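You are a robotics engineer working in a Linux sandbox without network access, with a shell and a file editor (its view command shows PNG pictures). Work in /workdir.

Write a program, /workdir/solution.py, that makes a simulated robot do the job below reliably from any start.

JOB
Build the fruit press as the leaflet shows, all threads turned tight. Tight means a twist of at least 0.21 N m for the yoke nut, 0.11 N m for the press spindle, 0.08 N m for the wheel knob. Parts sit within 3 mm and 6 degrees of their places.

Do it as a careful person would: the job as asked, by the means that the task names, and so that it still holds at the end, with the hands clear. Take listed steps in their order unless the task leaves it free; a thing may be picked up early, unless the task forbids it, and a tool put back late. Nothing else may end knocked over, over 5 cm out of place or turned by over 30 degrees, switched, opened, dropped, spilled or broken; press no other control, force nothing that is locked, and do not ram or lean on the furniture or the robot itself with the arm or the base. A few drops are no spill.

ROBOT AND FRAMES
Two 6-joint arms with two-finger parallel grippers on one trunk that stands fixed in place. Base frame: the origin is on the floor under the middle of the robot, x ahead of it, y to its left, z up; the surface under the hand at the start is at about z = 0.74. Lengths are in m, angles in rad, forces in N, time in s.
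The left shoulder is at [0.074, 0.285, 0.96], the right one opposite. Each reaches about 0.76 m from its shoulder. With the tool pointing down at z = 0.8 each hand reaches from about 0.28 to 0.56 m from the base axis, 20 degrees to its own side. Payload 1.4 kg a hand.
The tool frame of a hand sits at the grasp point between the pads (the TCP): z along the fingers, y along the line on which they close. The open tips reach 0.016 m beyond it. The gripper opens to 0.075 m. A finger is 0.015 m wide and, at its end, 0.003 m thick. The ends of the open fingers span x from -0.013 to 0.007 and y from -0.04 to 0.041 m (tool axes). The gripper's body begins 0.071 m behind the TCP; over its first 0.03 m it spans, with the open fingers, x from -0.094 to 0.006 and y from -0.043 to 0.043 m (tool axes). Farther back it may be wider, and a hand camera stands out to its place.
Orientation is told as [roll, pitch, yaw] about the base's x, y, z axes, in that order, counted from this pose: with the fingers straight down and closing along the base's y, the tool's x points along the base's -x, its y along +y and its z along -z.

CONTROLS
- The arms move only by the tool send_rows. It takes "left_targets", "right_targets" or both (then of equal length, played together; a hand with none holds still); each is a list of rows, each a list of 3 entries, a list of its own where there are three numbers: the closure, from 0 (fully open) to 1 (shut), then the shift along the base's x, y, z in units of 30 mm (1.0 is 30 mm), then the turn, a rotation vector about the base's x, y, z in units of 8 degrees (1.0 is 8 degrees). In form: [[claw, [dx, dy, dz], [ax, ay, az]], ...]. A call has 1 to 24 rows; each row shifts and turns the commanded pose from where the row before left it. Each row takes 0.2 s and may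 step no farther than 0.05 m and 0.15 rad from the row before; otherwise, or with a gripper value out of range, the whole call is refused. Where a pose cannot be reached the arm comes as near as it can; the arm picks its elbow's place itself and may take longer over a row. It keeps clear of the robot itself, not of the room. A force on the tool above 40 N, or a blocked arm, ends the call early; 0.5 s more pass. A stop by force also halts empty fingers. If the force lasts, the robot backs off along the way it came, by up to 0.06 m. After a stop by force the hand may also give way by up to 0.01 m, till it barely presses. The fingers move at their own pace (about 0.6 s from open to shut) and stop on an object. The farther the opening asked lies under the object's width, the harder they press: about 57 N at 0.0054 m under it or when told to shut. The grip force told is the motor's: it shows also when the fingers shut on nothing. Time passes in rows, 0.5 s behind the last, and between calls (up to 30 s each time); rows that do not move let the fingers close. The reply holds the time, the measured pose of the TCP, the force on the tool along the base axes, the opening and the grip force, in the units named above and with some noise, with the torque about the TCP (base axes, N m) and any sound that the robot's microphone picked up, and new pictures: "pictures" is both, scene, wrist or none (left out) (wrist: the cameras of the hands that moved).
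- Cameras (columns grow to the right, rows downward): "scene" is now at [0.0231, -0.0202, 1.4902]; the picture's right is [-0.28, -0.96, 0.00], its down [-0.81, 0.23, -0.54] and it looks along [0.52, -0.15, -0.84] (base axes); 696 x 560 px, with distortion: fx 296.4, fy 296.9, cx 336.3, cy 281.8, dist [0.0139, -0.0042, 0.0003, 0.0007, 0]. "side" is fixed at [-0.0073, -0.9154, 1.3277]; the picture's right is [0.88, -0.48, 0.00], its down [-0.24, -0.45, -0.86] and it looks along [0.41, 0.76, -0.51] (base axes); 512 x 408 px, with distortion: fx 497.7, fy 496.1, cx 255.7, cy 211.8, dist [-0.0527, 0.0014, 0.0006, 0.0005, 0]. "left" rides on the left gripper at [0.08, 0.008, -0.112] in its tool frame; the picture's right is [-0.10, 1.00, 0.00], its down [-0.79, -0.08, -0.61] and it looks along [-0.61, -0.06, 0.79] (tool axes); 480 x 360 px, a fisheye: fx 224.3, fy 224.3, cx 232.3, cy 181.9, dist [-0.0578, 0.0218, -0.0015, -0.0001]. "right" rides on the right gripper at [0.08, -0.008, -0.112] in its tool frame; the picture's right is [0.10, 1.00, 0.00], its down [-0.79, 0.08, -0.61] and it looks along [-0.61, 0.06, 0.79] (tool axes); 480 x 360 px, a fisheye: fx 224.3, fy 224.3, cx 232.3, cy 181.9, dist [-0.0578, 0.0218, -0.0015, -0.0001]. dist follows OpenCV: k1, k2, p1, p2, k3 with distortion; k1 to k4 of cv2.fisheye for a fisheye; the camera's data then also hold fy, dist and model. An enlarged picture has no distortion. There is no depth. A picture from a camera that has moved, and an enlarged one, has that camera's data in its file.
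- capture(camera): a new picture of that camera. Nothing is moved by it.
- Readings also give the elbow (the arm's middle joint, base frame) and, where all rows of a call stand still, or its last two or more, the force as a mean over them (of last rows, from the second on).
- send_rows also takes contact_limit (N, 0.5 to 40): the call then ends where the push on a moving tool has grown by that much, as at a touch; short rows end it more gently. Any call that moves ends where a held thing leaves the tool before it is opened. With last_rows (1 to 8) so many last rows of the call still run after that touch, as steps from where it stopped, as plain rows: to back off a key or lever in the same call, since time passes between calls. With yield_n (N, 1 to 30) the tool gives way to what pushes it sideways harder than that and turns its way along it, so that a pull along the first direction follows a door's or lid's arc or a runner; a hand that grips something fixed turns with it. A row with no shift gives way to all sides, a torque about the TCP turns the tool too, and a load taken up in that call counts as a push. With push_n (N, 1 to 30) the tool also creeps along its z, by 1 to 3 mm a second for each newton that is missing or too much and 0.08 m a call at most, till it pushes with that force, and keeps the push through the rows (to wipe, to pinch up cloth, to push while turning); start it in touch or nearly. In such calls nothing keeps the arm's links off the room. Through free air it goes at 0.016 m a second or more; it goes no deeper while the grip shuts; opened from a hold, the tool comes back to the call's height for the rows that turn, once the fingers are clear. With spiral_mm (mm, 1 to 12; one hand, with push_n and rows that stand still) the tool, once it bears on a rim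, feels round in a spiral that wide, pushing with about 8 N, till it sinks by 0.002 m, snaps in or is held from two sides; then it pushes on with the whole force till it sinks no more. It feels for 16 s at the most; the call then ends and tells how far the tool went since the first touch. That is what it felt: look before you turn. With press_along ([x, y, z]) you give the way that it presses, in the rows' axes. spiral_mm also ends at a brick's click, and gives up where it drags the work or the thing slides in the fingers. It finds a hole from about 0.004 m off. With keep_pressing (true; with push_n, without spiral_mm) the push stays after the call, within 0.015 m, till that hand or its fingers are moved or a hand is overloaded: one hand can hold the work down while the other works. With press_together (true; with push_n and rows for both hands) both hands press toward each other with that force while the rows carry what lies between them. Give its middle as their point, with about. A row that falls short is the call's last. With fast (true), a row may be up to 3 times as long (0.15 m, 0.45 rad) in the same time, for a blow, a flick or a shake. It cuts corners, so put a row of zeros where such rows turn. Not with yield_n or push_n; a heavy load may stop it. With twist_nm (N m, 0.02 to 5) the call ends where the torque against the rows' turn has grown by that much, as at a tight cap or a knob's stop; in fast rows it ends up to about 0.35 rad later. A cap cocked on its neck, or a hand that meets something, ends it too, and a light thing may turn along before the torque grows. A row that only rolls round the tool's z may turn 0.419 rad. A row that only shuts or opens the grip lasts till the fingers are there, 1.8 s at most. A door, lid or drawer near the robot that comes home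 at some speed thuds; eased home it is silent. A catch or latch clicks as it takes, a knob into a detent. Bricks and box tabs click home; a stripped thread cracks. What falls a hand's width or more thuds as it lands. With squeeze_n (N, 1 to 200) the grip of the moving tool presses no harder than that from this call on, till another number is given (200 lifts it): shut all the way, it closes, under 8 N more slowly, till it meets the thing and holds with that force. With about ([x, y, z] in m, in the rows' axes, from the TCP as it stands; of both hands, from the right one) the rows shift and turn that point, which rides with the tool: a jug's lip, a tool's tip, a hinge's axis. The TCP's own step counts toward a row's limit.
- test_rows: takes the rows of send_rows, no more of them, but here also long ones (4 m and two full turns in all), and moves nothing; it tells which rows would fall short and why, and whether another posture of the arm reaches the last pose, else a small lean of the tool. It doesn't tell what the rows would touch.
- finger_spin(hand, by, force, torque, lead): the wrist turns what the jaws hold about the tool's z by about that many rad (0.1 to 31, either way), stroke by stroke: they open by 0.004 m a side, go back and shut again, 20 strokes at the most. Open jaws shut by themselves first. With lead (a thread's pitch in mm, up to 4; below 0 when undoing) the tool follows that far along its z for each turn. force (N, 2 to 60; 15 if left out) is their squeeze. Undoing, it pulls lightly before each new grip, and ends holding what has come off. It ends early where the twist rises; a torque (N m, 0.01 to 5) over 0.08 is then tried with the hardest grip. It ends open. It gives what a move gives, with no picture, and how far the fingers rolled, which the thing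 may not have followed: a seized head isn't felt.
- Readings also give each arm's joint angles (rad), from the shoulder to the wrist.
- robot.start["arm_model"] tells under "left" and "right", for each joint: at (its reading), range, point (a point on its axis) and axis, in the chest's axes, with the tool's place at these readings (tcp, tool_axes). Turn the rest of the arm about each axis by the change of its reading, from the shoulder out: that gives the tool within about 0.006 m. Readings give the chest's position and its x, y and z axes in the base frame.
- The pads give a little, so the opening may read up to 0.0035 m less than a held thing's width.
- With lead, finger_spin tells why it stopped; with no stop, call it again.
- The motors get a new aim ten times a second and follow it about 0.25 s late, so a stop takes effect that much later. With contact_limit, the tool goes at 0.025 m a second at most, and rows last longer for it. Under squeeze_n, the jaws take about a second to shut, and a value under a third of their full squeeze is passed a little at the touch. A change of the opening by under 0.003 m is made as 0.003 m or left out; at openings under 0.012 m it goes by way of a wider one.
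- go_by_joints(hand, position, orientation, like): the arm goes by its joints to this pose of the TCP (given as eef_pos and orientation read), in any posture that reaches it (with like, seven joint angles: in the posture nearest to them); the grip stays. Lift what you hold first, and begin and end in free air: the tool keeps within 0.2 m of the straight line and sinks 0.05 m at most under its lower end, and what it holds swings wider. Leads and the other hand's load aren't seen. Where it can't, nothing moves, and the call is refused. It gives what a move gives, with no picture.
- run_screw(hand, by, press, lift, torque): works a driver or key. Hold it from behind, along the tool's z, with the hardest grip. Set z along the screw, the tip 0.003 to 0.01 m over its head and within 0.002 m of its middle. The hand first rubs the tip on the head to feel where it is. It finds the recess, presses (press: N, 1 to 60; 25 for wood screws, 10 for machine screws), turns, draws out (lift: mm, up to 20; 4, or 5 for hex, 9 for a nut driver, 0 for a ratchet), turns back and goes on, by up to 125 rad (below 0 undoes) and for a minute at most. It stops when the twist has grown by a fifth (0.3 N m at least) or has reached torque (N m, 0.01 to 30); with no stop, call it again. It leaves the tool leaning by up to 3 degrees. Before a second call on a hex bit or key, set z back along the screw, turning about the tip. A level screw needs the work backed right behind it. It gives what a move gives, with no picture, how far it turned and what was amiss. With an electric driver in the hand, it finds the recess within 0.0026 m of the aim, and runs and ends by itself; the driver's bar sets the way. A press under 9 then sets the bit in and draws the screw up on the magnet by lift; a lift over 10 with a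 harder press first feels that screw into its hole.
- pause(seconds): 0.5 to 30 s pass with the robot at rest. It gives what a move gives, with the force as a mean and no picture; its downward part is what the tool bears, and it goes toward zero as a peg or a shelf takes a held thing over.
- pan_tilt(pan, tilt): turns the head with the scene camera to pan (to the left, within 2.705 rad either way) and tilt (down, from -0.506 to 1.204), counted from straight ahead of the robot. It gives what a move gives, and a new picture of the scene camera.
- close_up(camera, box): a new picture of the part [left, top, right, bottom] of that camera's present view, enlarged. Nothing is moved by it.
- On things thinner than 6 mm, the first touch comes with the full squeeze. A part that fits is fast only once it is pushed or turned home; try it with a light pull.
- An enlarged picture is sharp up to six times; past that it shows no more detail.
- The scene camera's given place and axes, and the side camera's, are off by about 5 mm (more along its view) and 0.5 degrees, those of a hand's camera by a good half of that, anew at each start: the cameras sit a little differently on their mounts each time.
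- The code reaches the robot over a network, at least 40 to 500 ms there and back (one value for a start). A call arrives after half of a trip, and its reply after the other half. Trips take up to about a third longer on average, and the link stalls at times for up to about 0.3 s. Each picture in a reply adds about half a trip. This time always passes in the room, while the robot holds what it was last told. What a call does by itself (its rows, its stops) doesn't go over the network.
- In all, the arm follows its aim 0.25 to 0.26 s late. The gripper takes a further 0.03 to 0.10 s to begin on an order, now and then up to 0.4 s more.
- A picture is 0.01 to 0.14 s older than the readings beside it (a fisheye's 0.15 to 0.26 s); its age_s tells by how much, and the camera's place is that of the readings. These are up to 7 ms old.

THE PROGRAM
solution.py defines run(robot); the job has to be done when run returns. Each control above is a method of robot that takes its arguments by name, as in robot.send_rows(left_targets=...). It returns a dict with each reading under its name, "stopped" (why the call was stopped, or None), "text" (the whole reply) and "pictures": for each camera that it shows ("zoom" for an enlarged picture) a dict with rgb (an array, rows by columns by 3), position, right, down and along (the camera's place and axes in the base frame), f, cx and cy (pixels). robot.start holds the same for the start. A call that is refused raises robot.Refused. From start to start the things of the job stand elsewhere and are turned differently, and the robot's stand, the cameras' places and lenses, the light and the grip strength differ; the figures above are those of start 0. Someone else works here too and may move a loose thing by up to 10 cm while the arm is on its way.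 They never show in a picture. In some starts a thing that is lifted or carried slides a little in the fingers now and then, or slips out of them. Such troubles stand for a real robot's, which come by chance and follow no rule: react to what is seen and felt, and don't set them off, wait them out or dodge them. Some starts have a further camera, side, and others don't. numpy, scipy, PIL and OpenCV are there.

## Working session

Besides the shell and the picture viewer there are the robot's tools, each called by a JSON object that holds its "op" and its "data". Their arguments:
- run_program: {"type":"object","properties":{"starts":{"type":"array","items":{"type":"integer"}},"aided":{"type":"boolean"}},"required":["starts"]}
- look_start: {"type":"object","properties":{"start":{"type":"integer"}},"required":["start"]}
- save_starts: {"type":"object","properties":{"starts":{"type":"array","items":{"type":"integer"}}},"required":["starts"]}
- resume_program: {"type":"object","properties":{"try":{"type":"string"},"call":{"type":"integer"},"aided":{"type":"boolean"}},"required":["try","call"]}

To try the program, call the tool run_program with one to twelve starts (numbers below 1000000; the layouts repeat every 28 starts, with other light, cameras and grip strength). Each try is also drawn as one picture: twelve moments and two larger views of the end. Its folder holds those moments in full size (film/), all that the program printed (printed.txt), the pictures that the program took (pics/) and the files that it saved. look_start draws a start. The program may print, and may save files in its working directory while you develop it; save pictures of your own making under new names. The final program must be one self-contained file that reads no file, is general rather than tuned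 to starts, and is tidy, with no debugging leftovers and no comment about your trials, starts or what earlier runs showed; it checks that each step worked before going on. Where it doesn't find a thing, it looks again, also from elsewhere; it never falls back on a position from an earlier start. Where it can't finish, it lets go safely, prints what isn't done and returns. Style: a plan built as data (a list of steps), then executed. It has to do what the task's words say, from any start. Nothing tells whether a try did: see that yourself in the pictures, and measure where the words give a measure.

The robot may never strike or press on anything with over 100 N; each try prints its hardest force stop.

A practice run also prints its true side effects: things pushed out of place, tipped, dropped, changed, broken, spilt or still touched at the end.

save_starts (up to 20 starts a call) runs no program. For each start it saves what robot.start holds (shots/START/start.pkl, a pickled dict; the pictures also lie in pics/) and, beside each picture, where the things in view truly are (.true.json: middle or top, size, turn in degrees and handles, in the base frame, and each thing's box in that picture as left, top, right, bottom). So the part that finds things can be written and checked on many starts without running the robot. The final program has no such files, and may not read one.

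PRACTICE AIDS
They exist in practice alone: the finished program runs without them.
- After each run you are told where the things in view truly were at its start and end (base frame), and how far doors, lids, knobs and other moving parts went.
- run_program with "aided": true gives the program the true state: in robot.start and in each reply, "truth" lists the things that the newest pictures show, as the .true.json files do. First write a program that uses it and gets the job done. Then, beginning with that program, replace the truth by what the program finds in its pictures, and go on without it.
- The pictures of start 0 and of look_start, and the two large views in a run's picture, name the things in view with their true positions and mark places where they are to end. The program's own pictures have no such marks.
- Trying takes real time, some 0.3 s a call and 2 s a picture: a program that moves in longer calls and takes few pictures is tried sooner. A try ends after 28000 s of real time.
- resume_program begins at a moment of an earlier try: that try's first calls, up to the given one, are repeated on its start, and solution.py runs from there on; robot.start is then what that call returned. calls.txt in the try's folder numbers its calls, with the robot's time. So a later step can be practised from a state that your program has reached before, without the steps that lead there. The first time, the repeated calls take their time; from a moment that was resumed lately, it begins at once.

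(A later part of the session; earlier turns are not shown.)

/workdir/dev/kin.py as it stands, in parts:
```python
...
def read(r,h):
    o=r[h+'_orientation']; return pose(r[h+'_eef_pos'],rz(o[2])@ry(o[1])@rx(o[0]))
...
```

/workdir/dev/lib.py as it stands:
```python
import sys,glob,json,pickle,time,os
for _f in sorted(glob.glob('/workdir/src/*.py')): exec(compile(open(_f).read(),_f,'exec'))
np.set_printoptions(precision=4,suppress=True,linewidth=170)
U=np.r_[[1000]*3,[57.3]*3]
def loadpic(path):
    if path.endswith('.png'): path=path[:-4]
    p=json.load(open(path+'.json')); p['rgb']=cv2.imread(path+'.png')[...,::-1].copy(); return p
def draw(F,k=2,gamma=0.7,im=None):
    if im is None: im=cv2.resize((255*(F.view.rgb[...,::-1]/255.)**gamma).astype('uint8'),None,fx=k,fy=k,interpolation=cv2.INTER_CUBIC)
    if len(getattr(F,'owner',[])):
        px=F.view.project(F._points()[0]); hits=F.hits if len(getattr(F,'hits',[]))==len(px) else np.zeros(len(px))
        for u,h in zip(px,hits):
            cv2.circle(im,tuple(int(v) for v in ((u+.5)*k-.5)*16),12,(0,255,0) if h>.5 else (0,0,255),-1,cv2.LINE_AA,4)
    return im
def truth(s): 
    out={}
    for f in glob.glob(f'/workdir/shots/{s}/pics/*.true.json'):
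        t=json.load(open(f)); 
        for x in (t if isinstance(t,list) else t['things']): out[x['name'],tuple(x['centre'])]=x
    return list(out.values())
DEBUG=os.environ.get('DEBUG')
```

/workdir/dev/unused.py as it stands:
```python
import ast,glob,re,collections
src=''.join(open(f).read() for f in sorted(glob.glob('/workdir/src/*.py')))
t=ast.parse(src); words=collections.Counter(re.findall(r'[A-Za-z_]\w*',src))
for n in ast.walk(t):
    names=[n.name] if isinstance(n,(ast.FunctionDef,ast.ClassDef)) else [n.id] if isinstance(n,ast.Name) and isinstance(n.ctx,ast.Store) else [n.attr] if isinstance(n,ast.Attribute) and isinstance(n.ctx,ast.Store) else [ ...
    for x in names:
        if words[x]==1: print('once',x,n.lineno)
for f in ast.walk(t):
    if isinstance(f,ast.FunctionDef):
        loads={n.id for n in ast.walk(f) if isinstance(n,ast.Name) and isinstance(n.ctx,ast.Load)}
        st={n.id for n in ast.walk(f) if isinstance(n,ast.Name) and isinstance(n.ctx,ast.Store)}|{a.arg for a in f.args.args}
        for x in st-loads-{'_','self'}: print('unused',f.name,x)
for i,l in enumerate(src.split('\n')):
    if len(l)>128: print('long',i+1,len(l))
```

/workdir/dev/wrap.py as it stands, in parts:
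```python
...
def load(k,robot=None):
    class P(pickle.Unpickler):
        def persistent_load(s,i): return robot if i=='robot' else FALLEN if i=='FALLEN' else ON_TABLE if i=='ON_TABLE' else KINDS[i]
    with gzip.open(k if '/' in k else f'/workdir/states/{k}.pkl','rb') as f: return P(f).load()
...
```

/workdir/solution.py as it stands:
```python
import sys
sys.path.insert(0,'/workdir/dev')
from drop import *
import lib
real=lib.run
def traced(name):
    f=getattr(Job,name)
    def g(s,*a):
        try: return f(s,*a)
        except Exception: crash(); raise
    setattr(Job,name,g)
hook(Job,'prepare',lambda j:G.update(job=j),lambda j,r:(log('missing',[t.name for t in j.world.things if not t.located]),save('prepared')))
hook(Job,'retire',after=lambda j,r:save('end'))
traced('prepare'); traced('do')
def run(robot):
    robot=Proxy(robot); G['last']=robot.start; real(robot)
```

View /workdir/runs/042_start24/film.png

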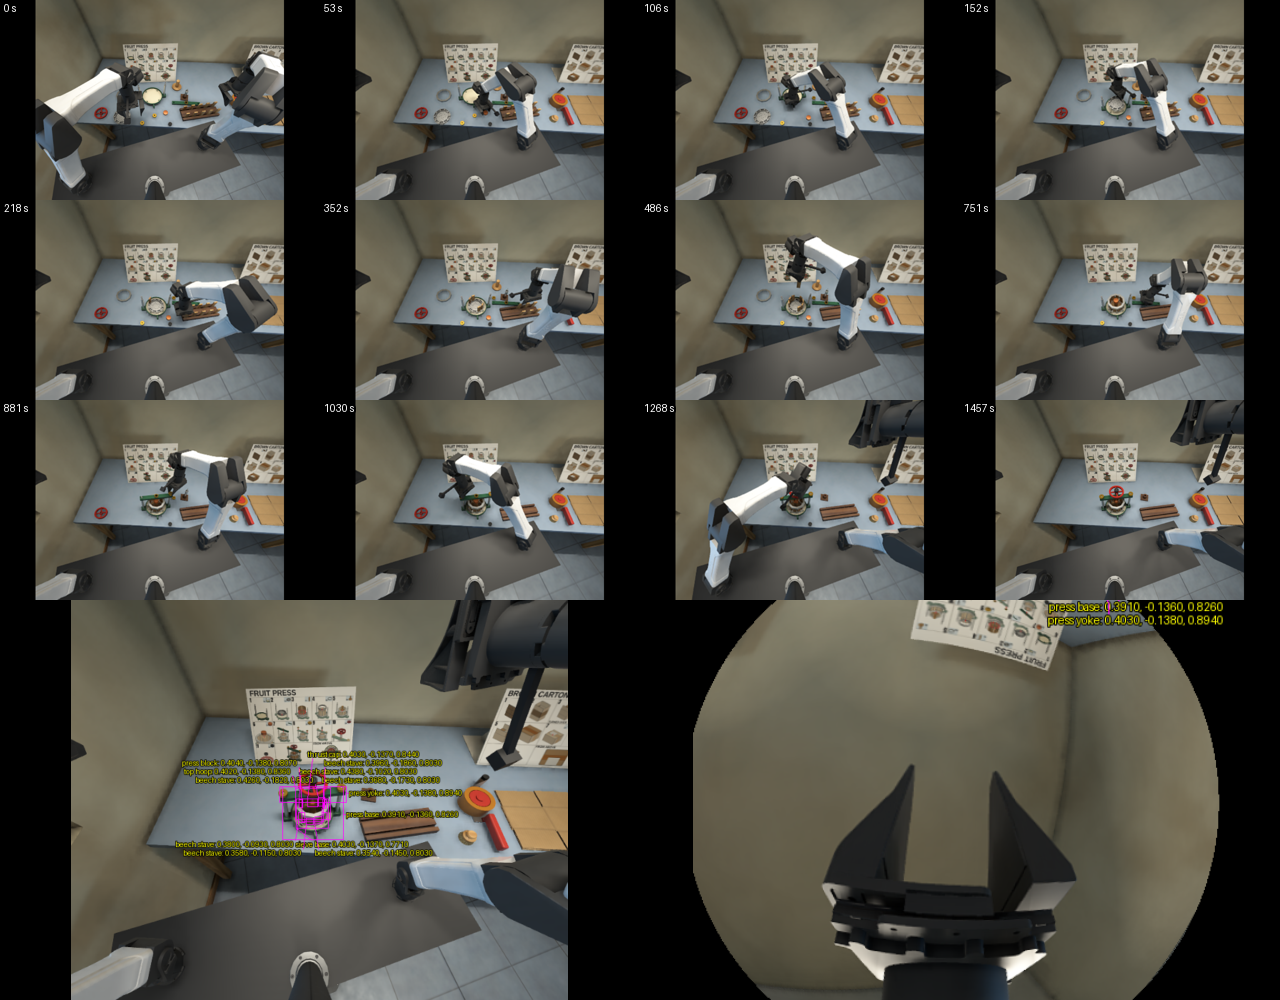

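```bash
cd /workdir; cat dev/ov.py; for s in 24 25 26 27; do grep -a "knob" runs/042_start$s/log.txt | tail -7 | cut -c1-200; echo; done; ls runs/042_start24/ov | tail -5
```

```text
import cv2,numpy as np,sys
d=sys.argv[1]; ns=list(map(int,sys.argv[2:])); w=620 if len(ns)<=4 else 430; c=2 if len(ns)<=4 else 3
ims=[cv2.putText(cv2.resize(cv2.imread(f'/workdir/runs/{d}/ov/{n:04d}.jpg'),(w,w),interpolation=cv2.INTER_AREA),str(n),(5,20),0,.7,(0,255,255),2) for n in ns]
ims+=[ims[0]*0]*(-len(ims)%c)
cv2.imwrite('/workdir/v/a.png',np.vstack([np.hstack(ims[k:k+c]) for k in range(0,len(ims),c)]))
[359]  LOOK r corr (0.7 -0.3 -0.7) (0.1 -0.2 0.1) cap:161/76/68(-0.1 -0.1 0.0) sieve:325/80/61 base:260/62/41 knob:176/70/57 0.2s
[586] STEP screw the knob tight
[586] CARRY knob right tilt 10/10 gaps 10/10 cost 3.4 to spindle (0 0 96)
[590]  LOOK r corr (0.5 0.3 -0.1) (0.1 -0.1 0.0) knob:234/72/67(-0.2 0.2 0.0) base:65/79/70 sieve:62/68/63 0.1s
[648] SCREWED knob True
[652]  LOOK r corr (0.5 -0.4 -0.4) (0.0 0.0 -0.0) base:268/71/69(0.1 0.1 0.0) knob:234/62/55(0.5 0.5 1.8) spindle:65/72/68(0.0 0.3 0.0) wheel:914/74/71 0.4s
[652] PLACED knob (0.4 0.2 2.4 -0.7 0.4 -7.1)

[670] STEP screw the knob tight
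[670] CARRY knob right tilt 10/10 gaps 10/10 cost 3.7 to spindle (0 0 96)
[673]  LOOK r corr (-0.1 0.0 0.6) (-0.4 -0.0 0.9) holder:230/81/78 knob:116/71/67 0.1s
[674]  LOOK r corr (0.6 -0.3 -0.1) (-0.0 -0.1 -0.2) knob:234/68/65(1.7 -0.2 0.0) holder:160/86/85 0.1s
[731] SCREWED knob True
[735]  LOOK r corr (0.2 -0.2 0.6) (-0.0 -0.1 -0.0) knob:234/58/46(0.2 1.1 2.1) base:198/70/46(0.3 0.9 0.0) spindle:67/67/62(0.2 0.8 -0.0) wheel:905/75/74 0.5s
[735] PLACED knob (0.3 0.0 2.7 -0.1 0.2 -12.2)

[684] STEP screw the knob tight
[684] CARRY knob right tilt 0/1 gaps 10/10 cost 2.4 to spindle (0 0 96)
[687]  LOOK r corr (1.1 1.0 1.1) (0.5 -0.6 -0.4) rack:394/87/84 holder:155/81/76 knob:116/71/69 0.1s
[688]  LOOK r corr (0.0 -0.1 -0.3) (0.1 -0.1 0.2) knob:234/74/71(0.9 -0.1 0.0) rack:361/97/92 holder:134/87/86 0.1s
[745] SCREWED knob True
[749]  LOOK r corr (-0.0 -0.2 -0.6) (-0.1 0.2 -0.1) base:388/78/74(-0.2 0.3 0.0) knob:234/77/74(-0.4 0.3 1.6) spindle:51/88/85(-0.2 0.3 -0.1) wheel:900/69/65 0.5s
[749] PLACED knob (0.1 0.2 2.2 0.4 -0.0 -16.9)

[596] STEP screw the knob tight
[596] CARRY knob right tilt 0/0 gaps 10/10 cost 2.1 to spindle (0 0 96)
[598]  LOOK r corr (1.3 -0.5 0.5) (-0.1 -0.3 0.0) base:333/78/72 sieve:139/56/54 knob:116/83/80 1:31/43/42 0.2s
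[599]  LOOK r corr (0.1 -0.1 -0.4) (-0.0 -0.0 -0.0) knob:233/81/78(-0.1 0.3 0.0) 0.1s
[652] SCREWED knob True
[656]  LOOK r corr (0.8 -0.1 -0.2) (-0.1 0.1 0.0) base:352/69/63(-0.3 0.2 0.0) knob:234/71/69(0.1 0.5 1.6) spindle:55/78/69(-0.1 0.2 0.0) wheel:893/71/68 0.6s
[656] PLACED knob (0.2 -0.2 2.2 -0.1 -0.0 -15.5)

0590.jpg
0595.jpg
0597.jpg
0602.jpg
0652.jpg
```

```bash
cd /workdir; python3 - <<'E'
import cv2,numpy as np,pickle
ims=[]
for s,n in ((24,652),(25,735),(26,749),(27,656)):
    p=pickle.load(open(f'runs/042_start{s}/looks/{n:04d}.pic','rb')); im=cv2.imdecode(p['rgb'],1)[...,::-1]
    im=(255*(im/255.)**.6).astype('uint8'); ims.append(cv2.resize(im,(620,620),interpolation=cv2.INTER_CUBIC))
cv2.imwrite('v/a.png',np.vstack([np.hstack(ims[:2]),np.hstack(ims[2:])]))
E
```

```text
(no output)
```

View /workdir/v/a.png

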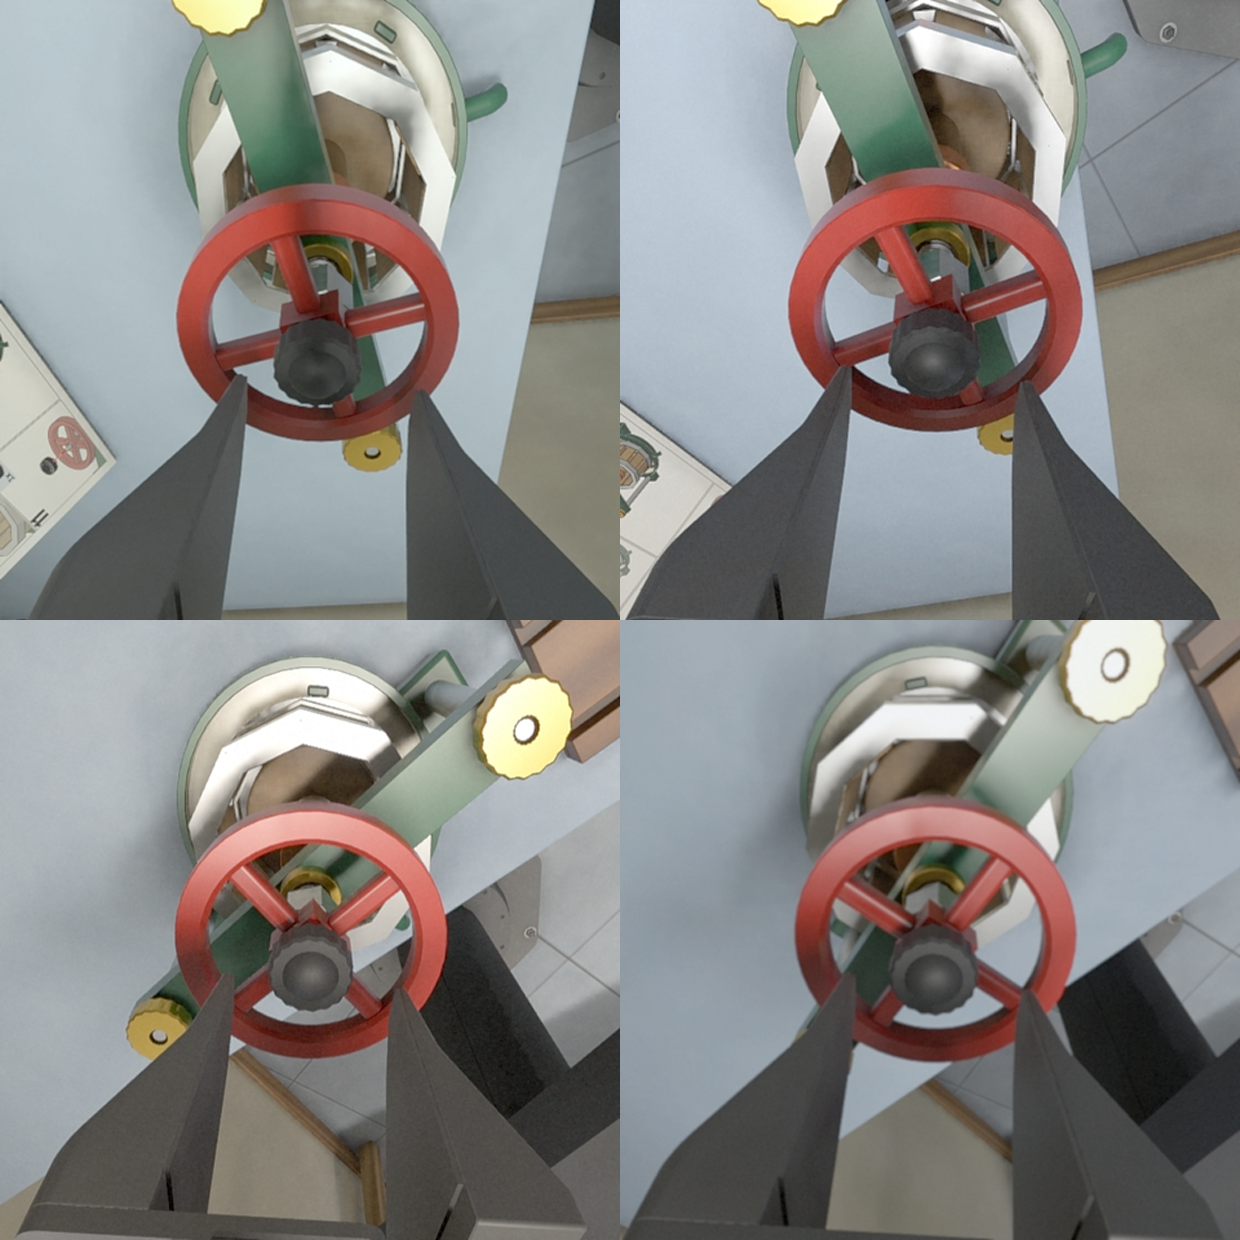

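```bash
cd /workdir; python3 - <<'E'
import json,glob
for f in sorted(glob.glob('shots/3/pics/*.true.json'))[:4]:
    t=json.load(open(f)); t=t if isinstance(t,list) else t['things']; print(f,[x['name'] for x in t if 'stave' not in x['name']])
E
grep -al TRUTH runs/*/log.txt | head; grep -ah TRUTH runs/*/log.txt | grep -av stave | cut -c1-200 | tail -12; awk -F'[][]' '$2>=592 && $2<=652' runs/042_start24/log.txt | cut -c1-130 | grep -v STATE
```

```text
shots/3/pics/000_left.true.json ['press base', 'sieve base', 'top hoop', 'press block', 'thrust cap', 'press yoke']
shots/3/pics/000_right.true.json ['press base', 'sieve base', 'top hoop', 'press block', 'thrust cap', 'press yoke']
shots/3/pics/000_scene.true.json ['press base', 'sieve base', 'top hoop', 'press block', 'thrust cap', 'press yoke']
shots/3/pics/000_side.true.json ['press base', 'sieve base', 'top hoop', 'press block', 'thrust cap', 'press yoke']
runs/029_start0/log.txt
runs/029_start2/log.txt
runs/029_start3/log.txt
runs/029_start4/log.txt
[143] TRUTH {'name': 'press yoke', 'centre': [0.423, -0.32, 0.752], 'size': [0.214, 0.026, 0.024], 'yaw': -107.0, 'tilt': 0, 'foot_top_z': [0.74, 0.764]}
[172] TRUTH {'name': 'sieve base', 'centre': [0.502, 0.156, 0.749], 'size': [0.121, 0.121, 0.018], 'yaw': -109.0, 'tilt': 0, 'foot_top_z': [0.74, 0.758]}
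[172] TRUTH {'name': 'top hoop', 'centre': [0.753, 0.199, 0.747], 'size': [0.117, 0.123, 0.015], 'yaw': -138.0, 'tilt': 0, 'foot_top_z': [0.74, 0.755]}
[172] TRUTH {'name': 'press base', 'centre': [0.52, -0.077, 0.826], 'size': [0.22, 0.185, 0.172], 'yaw': -108.0, 'tilt': 0, 'foot_top_z': [0.74, 0.912]}
[172] TRUTH {'name': 'thrust cap', 'centre': [0.341, -0.133, 0.748], 'size': [0.035, 0.035, 0.017], 'yaw': -67.0, 'tilt': 0, 'foot_top_z': [0.74, 0.757]}
[98] TRUTH {'name': 'top hoop', 'centre': [0.716, 0.146, 0.747], 'size': [0.117, 0.123, 0.015], 'yaw': 106.0, 'tilt': 0, 'foot_top_z': [0.74, 0.755]}
[98] TRUTH {'name': 'sieve base', 'centre': [0.529, 0.166, 0.749], 'size': [0.121, 0.121, 0.018], 'yaw': -152.0, 'tilt': 0, 'foot_top_z': [0.74, 0.758]}
[98] TRUTH {'name': 'press base', 'centre': [0.532, -0.061, 0.826], 'size': [0.22, 0.185, 0.172], 'yaw': -89.0, 'tilt': 0, 'foot_top_z': [0.74, 0.912]}
[120] TRUTH {'name': 'press base', 'centre': [0.532, -0.061, 0.826], 'size': [0.22, 0.185, 0.172], 'yaw': -89.0, 'tilt': 0, 'foot_top_z': [0.74, 0.912]}
[143] TRUTH {'name': 'thrust cap', 'centre': [0.555, -0.488, 0.748], 'size': [0.035, 0.035, 0.017], 'yaw': 176.0, 'tilt': 0, 'foot_top_z': [0.74, 0.757]}
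[143] TRUTH {'name': 'press block', 'centre': [0.601, -0.389, 0.782], 'size': [0.081, 0.081, 0.084], 'yaw': 121.0, 'tilt': 0, 'foot_top_z': [0.74, 0.824]}
[143] TRUTH {'name': 'press yoke', 'centre': [0.416, -0.298, 0.752], 'size': [0.214, 0.026, 0.024], 'yaw': -96.0, 'tilt': 0, 'foot_top_z': [0.74, 0.764]}
[592]  r rows1 z18 lag (-0.1 0.0 -0.8) (0.1 -0.0 0.0) F (-0 0 2) M (-0.04 -0.01 -0.01) w25.3
[593]  r rows9 z146 lag (3.2 0.8 2.7) (0.7 -0.4 -0.1) F (0 -1 -1) M (0.00 -0.02 -0.02) w25.1
[594]  r rows11 z257 lag (2.9 1.8 0.9) (0.3 -0.5 0.0) F (2 -0 2) M (0.00 0.02 -0.03) w25.1
[595]  LOOK r corr (0.3 0.1 -1.2) (0.2 0.1 -0.1) base:147/70/51(0.1 -0.4 0.0) wheel:931/73/71 yoke:289/79/52 hoop:231/73/64 held 1
[596]  r rows9 z246 lag (-0.0 -0.2 0.3) (0.1 -0.0 0.0) F (3 1 1) M (0.01 0.04 0.01) w25.1
[597]  LOOK r corr (0.7 -0.3 -0.4) (-0.0 0.0 0.0) base:148/71/66(-0.1 -0.1 0.0) wheel:875/75/73 yoke:259/80/68 hoop:234/72/64 held
[598]  r rows11 z239 lag (0.2 0.9 5.7) (0.6 -0.7 0.3) F (2 1 2) M (0.02 0.01 -0.03) w25.1
[599]  r rows16 z240 lag (-0.3 0.1 6.8) (0.6 -0.9 0.0) F (3 1 4) M (0.02 0.02 -0.01) w25.1
[600]  r rows16 z240 lag (-0.4 -0.3 6.8) (0.4 -0.7 0.1) F (2 1 4) M (-0.02 0.04 -0.02) w25.1
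[601]  r rows14 z245 lag (-0.9 -0.3 -0.9) (-0.1 0.2 0.0) F (2 0 1) M (0.01 0.03 0.02) w25.1
[602]  LOOK r corr (0.5 -0.5 -0.4) (0.1 0.0 0.0) base:143/72/60(-0.2 -0.0 0.0) wheel:872/74/73 yoke:255/77/74 hoop:228/76/68 held 
[603]  r rows13 z236 lag (0.7 1.4 2.4) (0.5 -0.6 0.2) F (4 -1 2) M (0.19 0.59 -0.06) w25.1
[604]  r rows2 z236 lag (0.7 1.4 3.3) (0.5 -0.6 0.2) F (4 0 3) M (0.11 0.54 -0.02) w25.1
[604] tug
[605]  r rows7 z236 lag (6.2 9.9 3.4) (2.3 -1.6 0.2) F (5 3 4) M (-0.14 0.61 -0.02) w25.1
[606]  r rows9 z236 lag (-3.9 -8.6 3.2) (-1.2 0.5 -0.6) F (-3 -4 0) M (0.12 -0.08 -0.01) w24.9
[607]  r rows6 z236 lag (1.0 0.0 3.2) (0.2 -0.6 -0.3) F (4 2 4) M (-0.13 0.51 -0.07) w24.6
[607] NOTE caught True
[608]  r rows21 z235 lag (-0.5 -2.0 2.7) (-0.8 -0.6 -0.2) F (4 1 1) M (-0.35 0.35 0.00) w24.4
[609]  r rows11 z237 lag (0.1 0.2 -0.7) (-0.2 -0.3 -0.0) F (3 1 1) M (0.02 0.02 -0.02) w46.4
[610]  r rows7 z236 lag (-0.9 -0.0 1.1) (-0.4 0.1 0.4) F (0 1 -0) M (-0.26 0.30 0.08) w25.5
[611]  r rows11 z237 lag (-0.5 0.2 -0.8) (-0.2 -0.1 0.0) F (3 1 1) M (0.01 0.00 -0.02) w46.4
[612]  r rows7 z236 lag (-0.2 -0.6 2.1) (-0.4 -0.3 0.3) F (3 1 0) M (-0.30 0.55 0.08) w26.0
[613]  r rows11 z237 lag (-0.2 0.5 -0.6) (-0.2 0.1 -0.3) F (2 0 1) M (0.02 0.07 0.00) w46.0
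[614]  r rows7 z236 lag (-0.6 0.1 -0.7) (-0.5 -0.2 0.3) F (4 2 2) M (-0.17 0.25 0.05) w24.4
[615]  r rows11 z236 lag (0.1 -0.0 -0.3) (-0.0 -0.3 0.1) F (3 1 0) M (0.00 0.02 -0.02) w46.4
[616]  r rows7 z236 lag (-0.3 -0.2 -0.5) (-0.4 0.0 -0.0) F (3 1 1) M (-0.15 0.41 0.06) w25.5
[617]  r rows11 z236 lag (-0.2 0.0 -0.6) (-0.1 -0.1 0.0) F (3 1 1) M (-0.01 0.00 -0.03) w46.6
[618]  r rows7 z235 lag (-0.8 -0.2 -0.9) (-0.7 -0.0 -0.1) F (1 0 -0) M (-0.28 0.42 0.04) w26.0
[619]  r rows11 z236 lag (0.3 0.2 -0.1) (-0.1 -0.3 -0.0) F (2 0 1) M (-0.02 0.04 -0.04) w46.0
[620]  r rows7 z235 lag (-0.6 -0.6 -0.2) (-0.5 0.1 0.2) F (1 2 0) M (-0.24 0.24 0.07) w24.2
[621]  r rows11 z235 lag (0.1 0.5 -1.0) (-0.2 -0.3 0.1) F (2 1 2) M (-0.01 0.03 -0.03) w46.2
[622]  r rows7 z234 lag (-0.7 -0.8 -0.9) (-0.4 0.2 0.2) F (4 2 -0) M (-0.22 0.36 0.03) w25.7
[623]  r rows11 z234 lag (0.9 0.3 -0.8) (-0.2 -0.1 0.1) F (2 1 2) M (-0.02 0.04 -0.04) w46.6
[624]  r rows7 z234 lag (-0.4 -1.1 -0.8) (-0.5 0.2 -0.0) F (4 1 -0) M (-0.10 0.25 0.06) w26.0
[625]  r rows11 z234 lag (-0.3 0.1 -0.3) (-0.1 -0.2 0.2) F (2 1 1) M (-0.02 0.02 0.01) w46.0
[626]  r rows7 z234 lag (-0.6 -0.0 -0.3) (-0.5 0.1 0.2) F (2 1 0) M (-0.18 0.23 0.06) w24.2
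[627]  r rows11 z233 lag (1.1 0.8 -1.3) (-0.3 -0.2 0.1) F (2 1 1) M (0.00 0.02 0.01) w46.2
[628]  r rows7 z232 lag (-0.7 -1.1 -1.5) (-0.7 0.3 0.2) F (2 1 -1) M (-0.10 0.45 0.05) w25.7
[629]  r rows11 z234 lag (0.6 0.9 -0.0) (-0.3 0.2 -0.2) F (2 1 1) M (0.00 0.00 -0.01) w46.6
[630]  r rows7 z233 lag (-0.6 -1.4 -0.5) (-0.7 0.4 -0.0) F (1 -2 0) M (-0.03 0.20 0.07) w26.0
[631]  r rows11 z233 lag (1.3 0.5 -0.7) (-0.2 -0.2 0.1) F (2 1 1) M (0.00 0.02 -0.01) w46.0
[632]  r rows7 z233 lag (-0.3 -1.3 -0.4) (-0.4 0.0 0.0) F (5 2 2) M (-0.16 0.25 0.07) w24.2
[633]  r rows11 z232 lag (0.9 0.8 -0.9) (-0.3 -0.0 -0.0) F (2 0 0) M (-0.02 0.07 -0.04) w46.2
[634]  r rows17 z232 lag (-0.7 -1.3 -0.9) (-0.5 0.4 -0.1) F (2 0 0) M (-0.08 0.06 0.08) w25.7
[635]  r rows11 z232 lag (1.6 1.1 -0.4) (-0.2 -0.0 -0.1) F (2 1 1) M (-0.01 0.01 0.00) w46.6
[636]  r rows17 z232 lag (-0.4 -1.9 -0.5) (-0.5 0.2 -0.0) F (3 0 1) M (-0.02 0.03 0.04) w25.7
[637]  r rows11 z231 lag (1.2 -0.2 -1.5) (-0.3 0.0 0.0) F (3 1 -0) M (-0.02 -0.02 -0.03) w46.9
[638]  r rows17 z231 lag (-0.4 -1.1 -1.0) (-0.3 0.1 0.4) F (2 0 0) M (0.01 -0.05 0.07) w24.2
[639]  r rows11 z231 lag (1.0 -0.5 -0.4) (-0.2 0.1 0.0) F (3 2 1) M (-0.03 0.02 0.00) w46.2
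[640]  r rows17 z231 lag (-0.2 -1.1 -0.5) (-0.5 0.1 -0.2) F (4 -1 0) M (0.05 0.20 0.11) w25.7
[641]  r rows11 z231 lag (2.2 -0.3 -0.8) (-0.2 0.1 0.0) F (3 1 1) M (-0.02 0.02 -0.03) w46.6
[642] TEXT stopped in row 15 (right hand): the torque grew by the amount asked; the commanded pose is now the measured one stopped
[644]  r rows11 z228 lag (5.7 -2.0 -3.2) (0.1 -0.0 -0.1) F (2 1 0) M (0.01 0.02 0.01) w46.9
[645]  r rows12 z229 lag (4.8 -1.8 -1.8) (0.4 -0.3 0.1) F (2 2 1) M (0.02 0.00 -0.01) w46.9
[646]  r rows14 z230 lag (2.6 -0.3 -1.4) (0.3 0.0 -0.3) F (2 1 1) M (0.00 0.04 0.01) w46.9
[647] TEXT stopped in row 4 (right hand): the torque grew by the amount asked; the commanded pose is now the measured one stopped 
[648] SCREWED knob True
[649]  r rows1 z230 lag (0.1 -0.2 -0.0) (0.1 0.1 -0.1) F (1 -0 -1) M (0.04 0.04 -0.01) w24.2
[650]  r rows1 z230 lag (-0.0 -0.1 -0.0) (0.0 0.1 -0.3) F (-1 -0 0) M (-0.02 0.00 0.01) w46.2
[651]  r rows6 z259 lag (-5.3 -3.2 2.2) (-0.3 0.7 -0.2) F (-2 0 -1) M (-0.01 -0.02 -0.01) w46.2
[652]  LOOK r corr (0.5 -0.4 -0.4) (0.0 0.0 -0.0) base:268/71/69(0.1 0.1 0.0) knob:234/62/55(0.5 0.5 1.8) spindle:65/72/68(0.0 0.3
[652] PLACED knob (0.4 0.2 2.4 -0.7 0.4 -7.1)
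```

```bash
cd /workdir; cat src/*.py > solution.py; wc solution.py; sed -n 1,60p solution.py; grep -n "open(\|pickle\|import \|print(\|truth\|DEBUG\|workdir" solution.py; awk 'length>128{print FILENAME":"FNR": "length}' solution.py; grep -n -i "trial\|earlier\|run[s]* show\|start [0-9]" solution.py; python3 dev/unused.py; cd /tmp && python3 -c "
import importlib.util,sys
s=importlib.util.spec_from_file_location('solution','/workdir/solution.py'); m=importlib.util.module_from_spec(s); s.loader.exec_module(m); print('ok without sys.modules entry')
g={}; exec(compile(open('/workdir/solution.py').read(),'solution.py','exec'),g); print('ok exec',g['run'])
g={'__name__':'xyz'}; exec(compile(open('/workdir/solution.py').read(),'solution.py','exec'),g); print('ok exec named')"
```

```text
  2678  16479 140097 solution.py
"""Builds the fruit press of the leaflet with a two-armed robot.

Every part has a solid model whose edges are fitted to the pictures. The head camera finds the parts; the hand
cameras measure where a hand truly is, how a part lies in it and where it has to go. The job is a list of steps
(see make_plan); each step is checked before the next one begins.

Hand frame: origin at the grasp point, x away from the hand's camera, y along the closing line, z up the fingers.
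"""
import contextlib
import functools
import itertools
from dataclasses import dataclass

import cv2
import numpy as np
from scipy.optimize import linear_sum_assignment
from scipy.spatial import ConvexHull, KDTree
from scipy.spatial.transform import Rotation

MM = 0.001
DEG = np.pi / 180
UP = np.array([0.0, 0.0, 1.0])
TABLE_Z = 0.74
HANDS = ('left', 'right')

inv = np.linalg.inv
norm = np.linalg.norm


class Failed(Exception):
    """Something that the job needs did not work."""


# ---------------------------------------------------------------- poses

def rx(a):
    c, s = np.cos(a), np.sin(a)
    return np.array([[1, 0, 0], [0, c, -s], [0, s, c]])


def ry(a):
    c, s = np.cos(a), np.sin(a)
    return np.array([[c, 0, s], [0, 1, 0], [-s, 0, c]])


def rz(a):
    c, s = np.cos(a), np.sin(a)
    return np.array([[c, -s, 0], [s, c, 0], [0, 0, 1]])


def rexp(vector):
    return cv2.Rodrigues(np.array(vector, float))[0]


def rlog(R):
    return Rotation.from_matrix(R).as_rotvec()


def pose(p=(0, 0, 0), R=None):
    T = np.eye(4)
9:import contextlib
10:import functools
11:import itertools
12:from dataclasses import dataclass
14:import cv2
15:import numpy as np
16:from scipy.optimize import linear_sum_assignment
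17:from scipy.spatial import ConvexHull, KDTree
18:from scipy.spatial.transform import Rotation
2610:                print(f'Trying again: {trouble}.')
2673:            print(f'Done: {step.text}.')
2675:        print(f'Stopped: {trouble}.')
2678:    print('Not done: ' + '; '.join(undone) if undone else 'The press is built.')
solution.py:419: 129
solution.py:1256: 133
solution.py:2378: 132
solution.py:2455: 131
once run 2666
once __post_init__ 240
unused candidates row
unused scores row
long 419 129
long 1256 133
long 2378 132
long 2455 131Traceback (most recent call last):
  File "<string>", line 3, in <module>
    s=importlib.util.spec_from_file_location('solution','/workdir/solution.py'); m=importlib.util.module_from_spec(s); s.loader.exec_module(m); print('ok without sys.modules entry')
                                                                                                                       ~~~~~~~~~~~~~~~~~~~~^^^
  File "<frozen importlib._bootstrap_external>", line 1023, in exec_module
  File "<frozen importlib._bootstrap>", line 488, in _call_with_frames_removed
  File "/workdir/solution.py", line 932, in <module>
    @dataclass(eq=False)
     ~~~~~~~~~^^^^^^^^^^
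    return _process_class(cls, init, repr, eq, order, unsafe_hash,
                          frozen, match_args, kw_only, slots,
                          weakref_slot)
    and _is_type(type, cls, dataclasses, dataclasses.KW_ONLY,
        ~~~~~~~~^^^^^^^^^^^^^^^^^^^^^^^^^^^^^^^^^^^^^^^^^^^^^
                 _is_kw_only))):
                 ^^^^^^^^^^^^
    ns = sys.modules.get(cls.__module__).__dict__
         ^^^^^^^^^^^^^^^^^^^^^^^^^^^^^^^^^^^^^^^^
AttributeError: 'NoneType' object has no attribute '__dict__'. Did you mean: '__dir__'?
```

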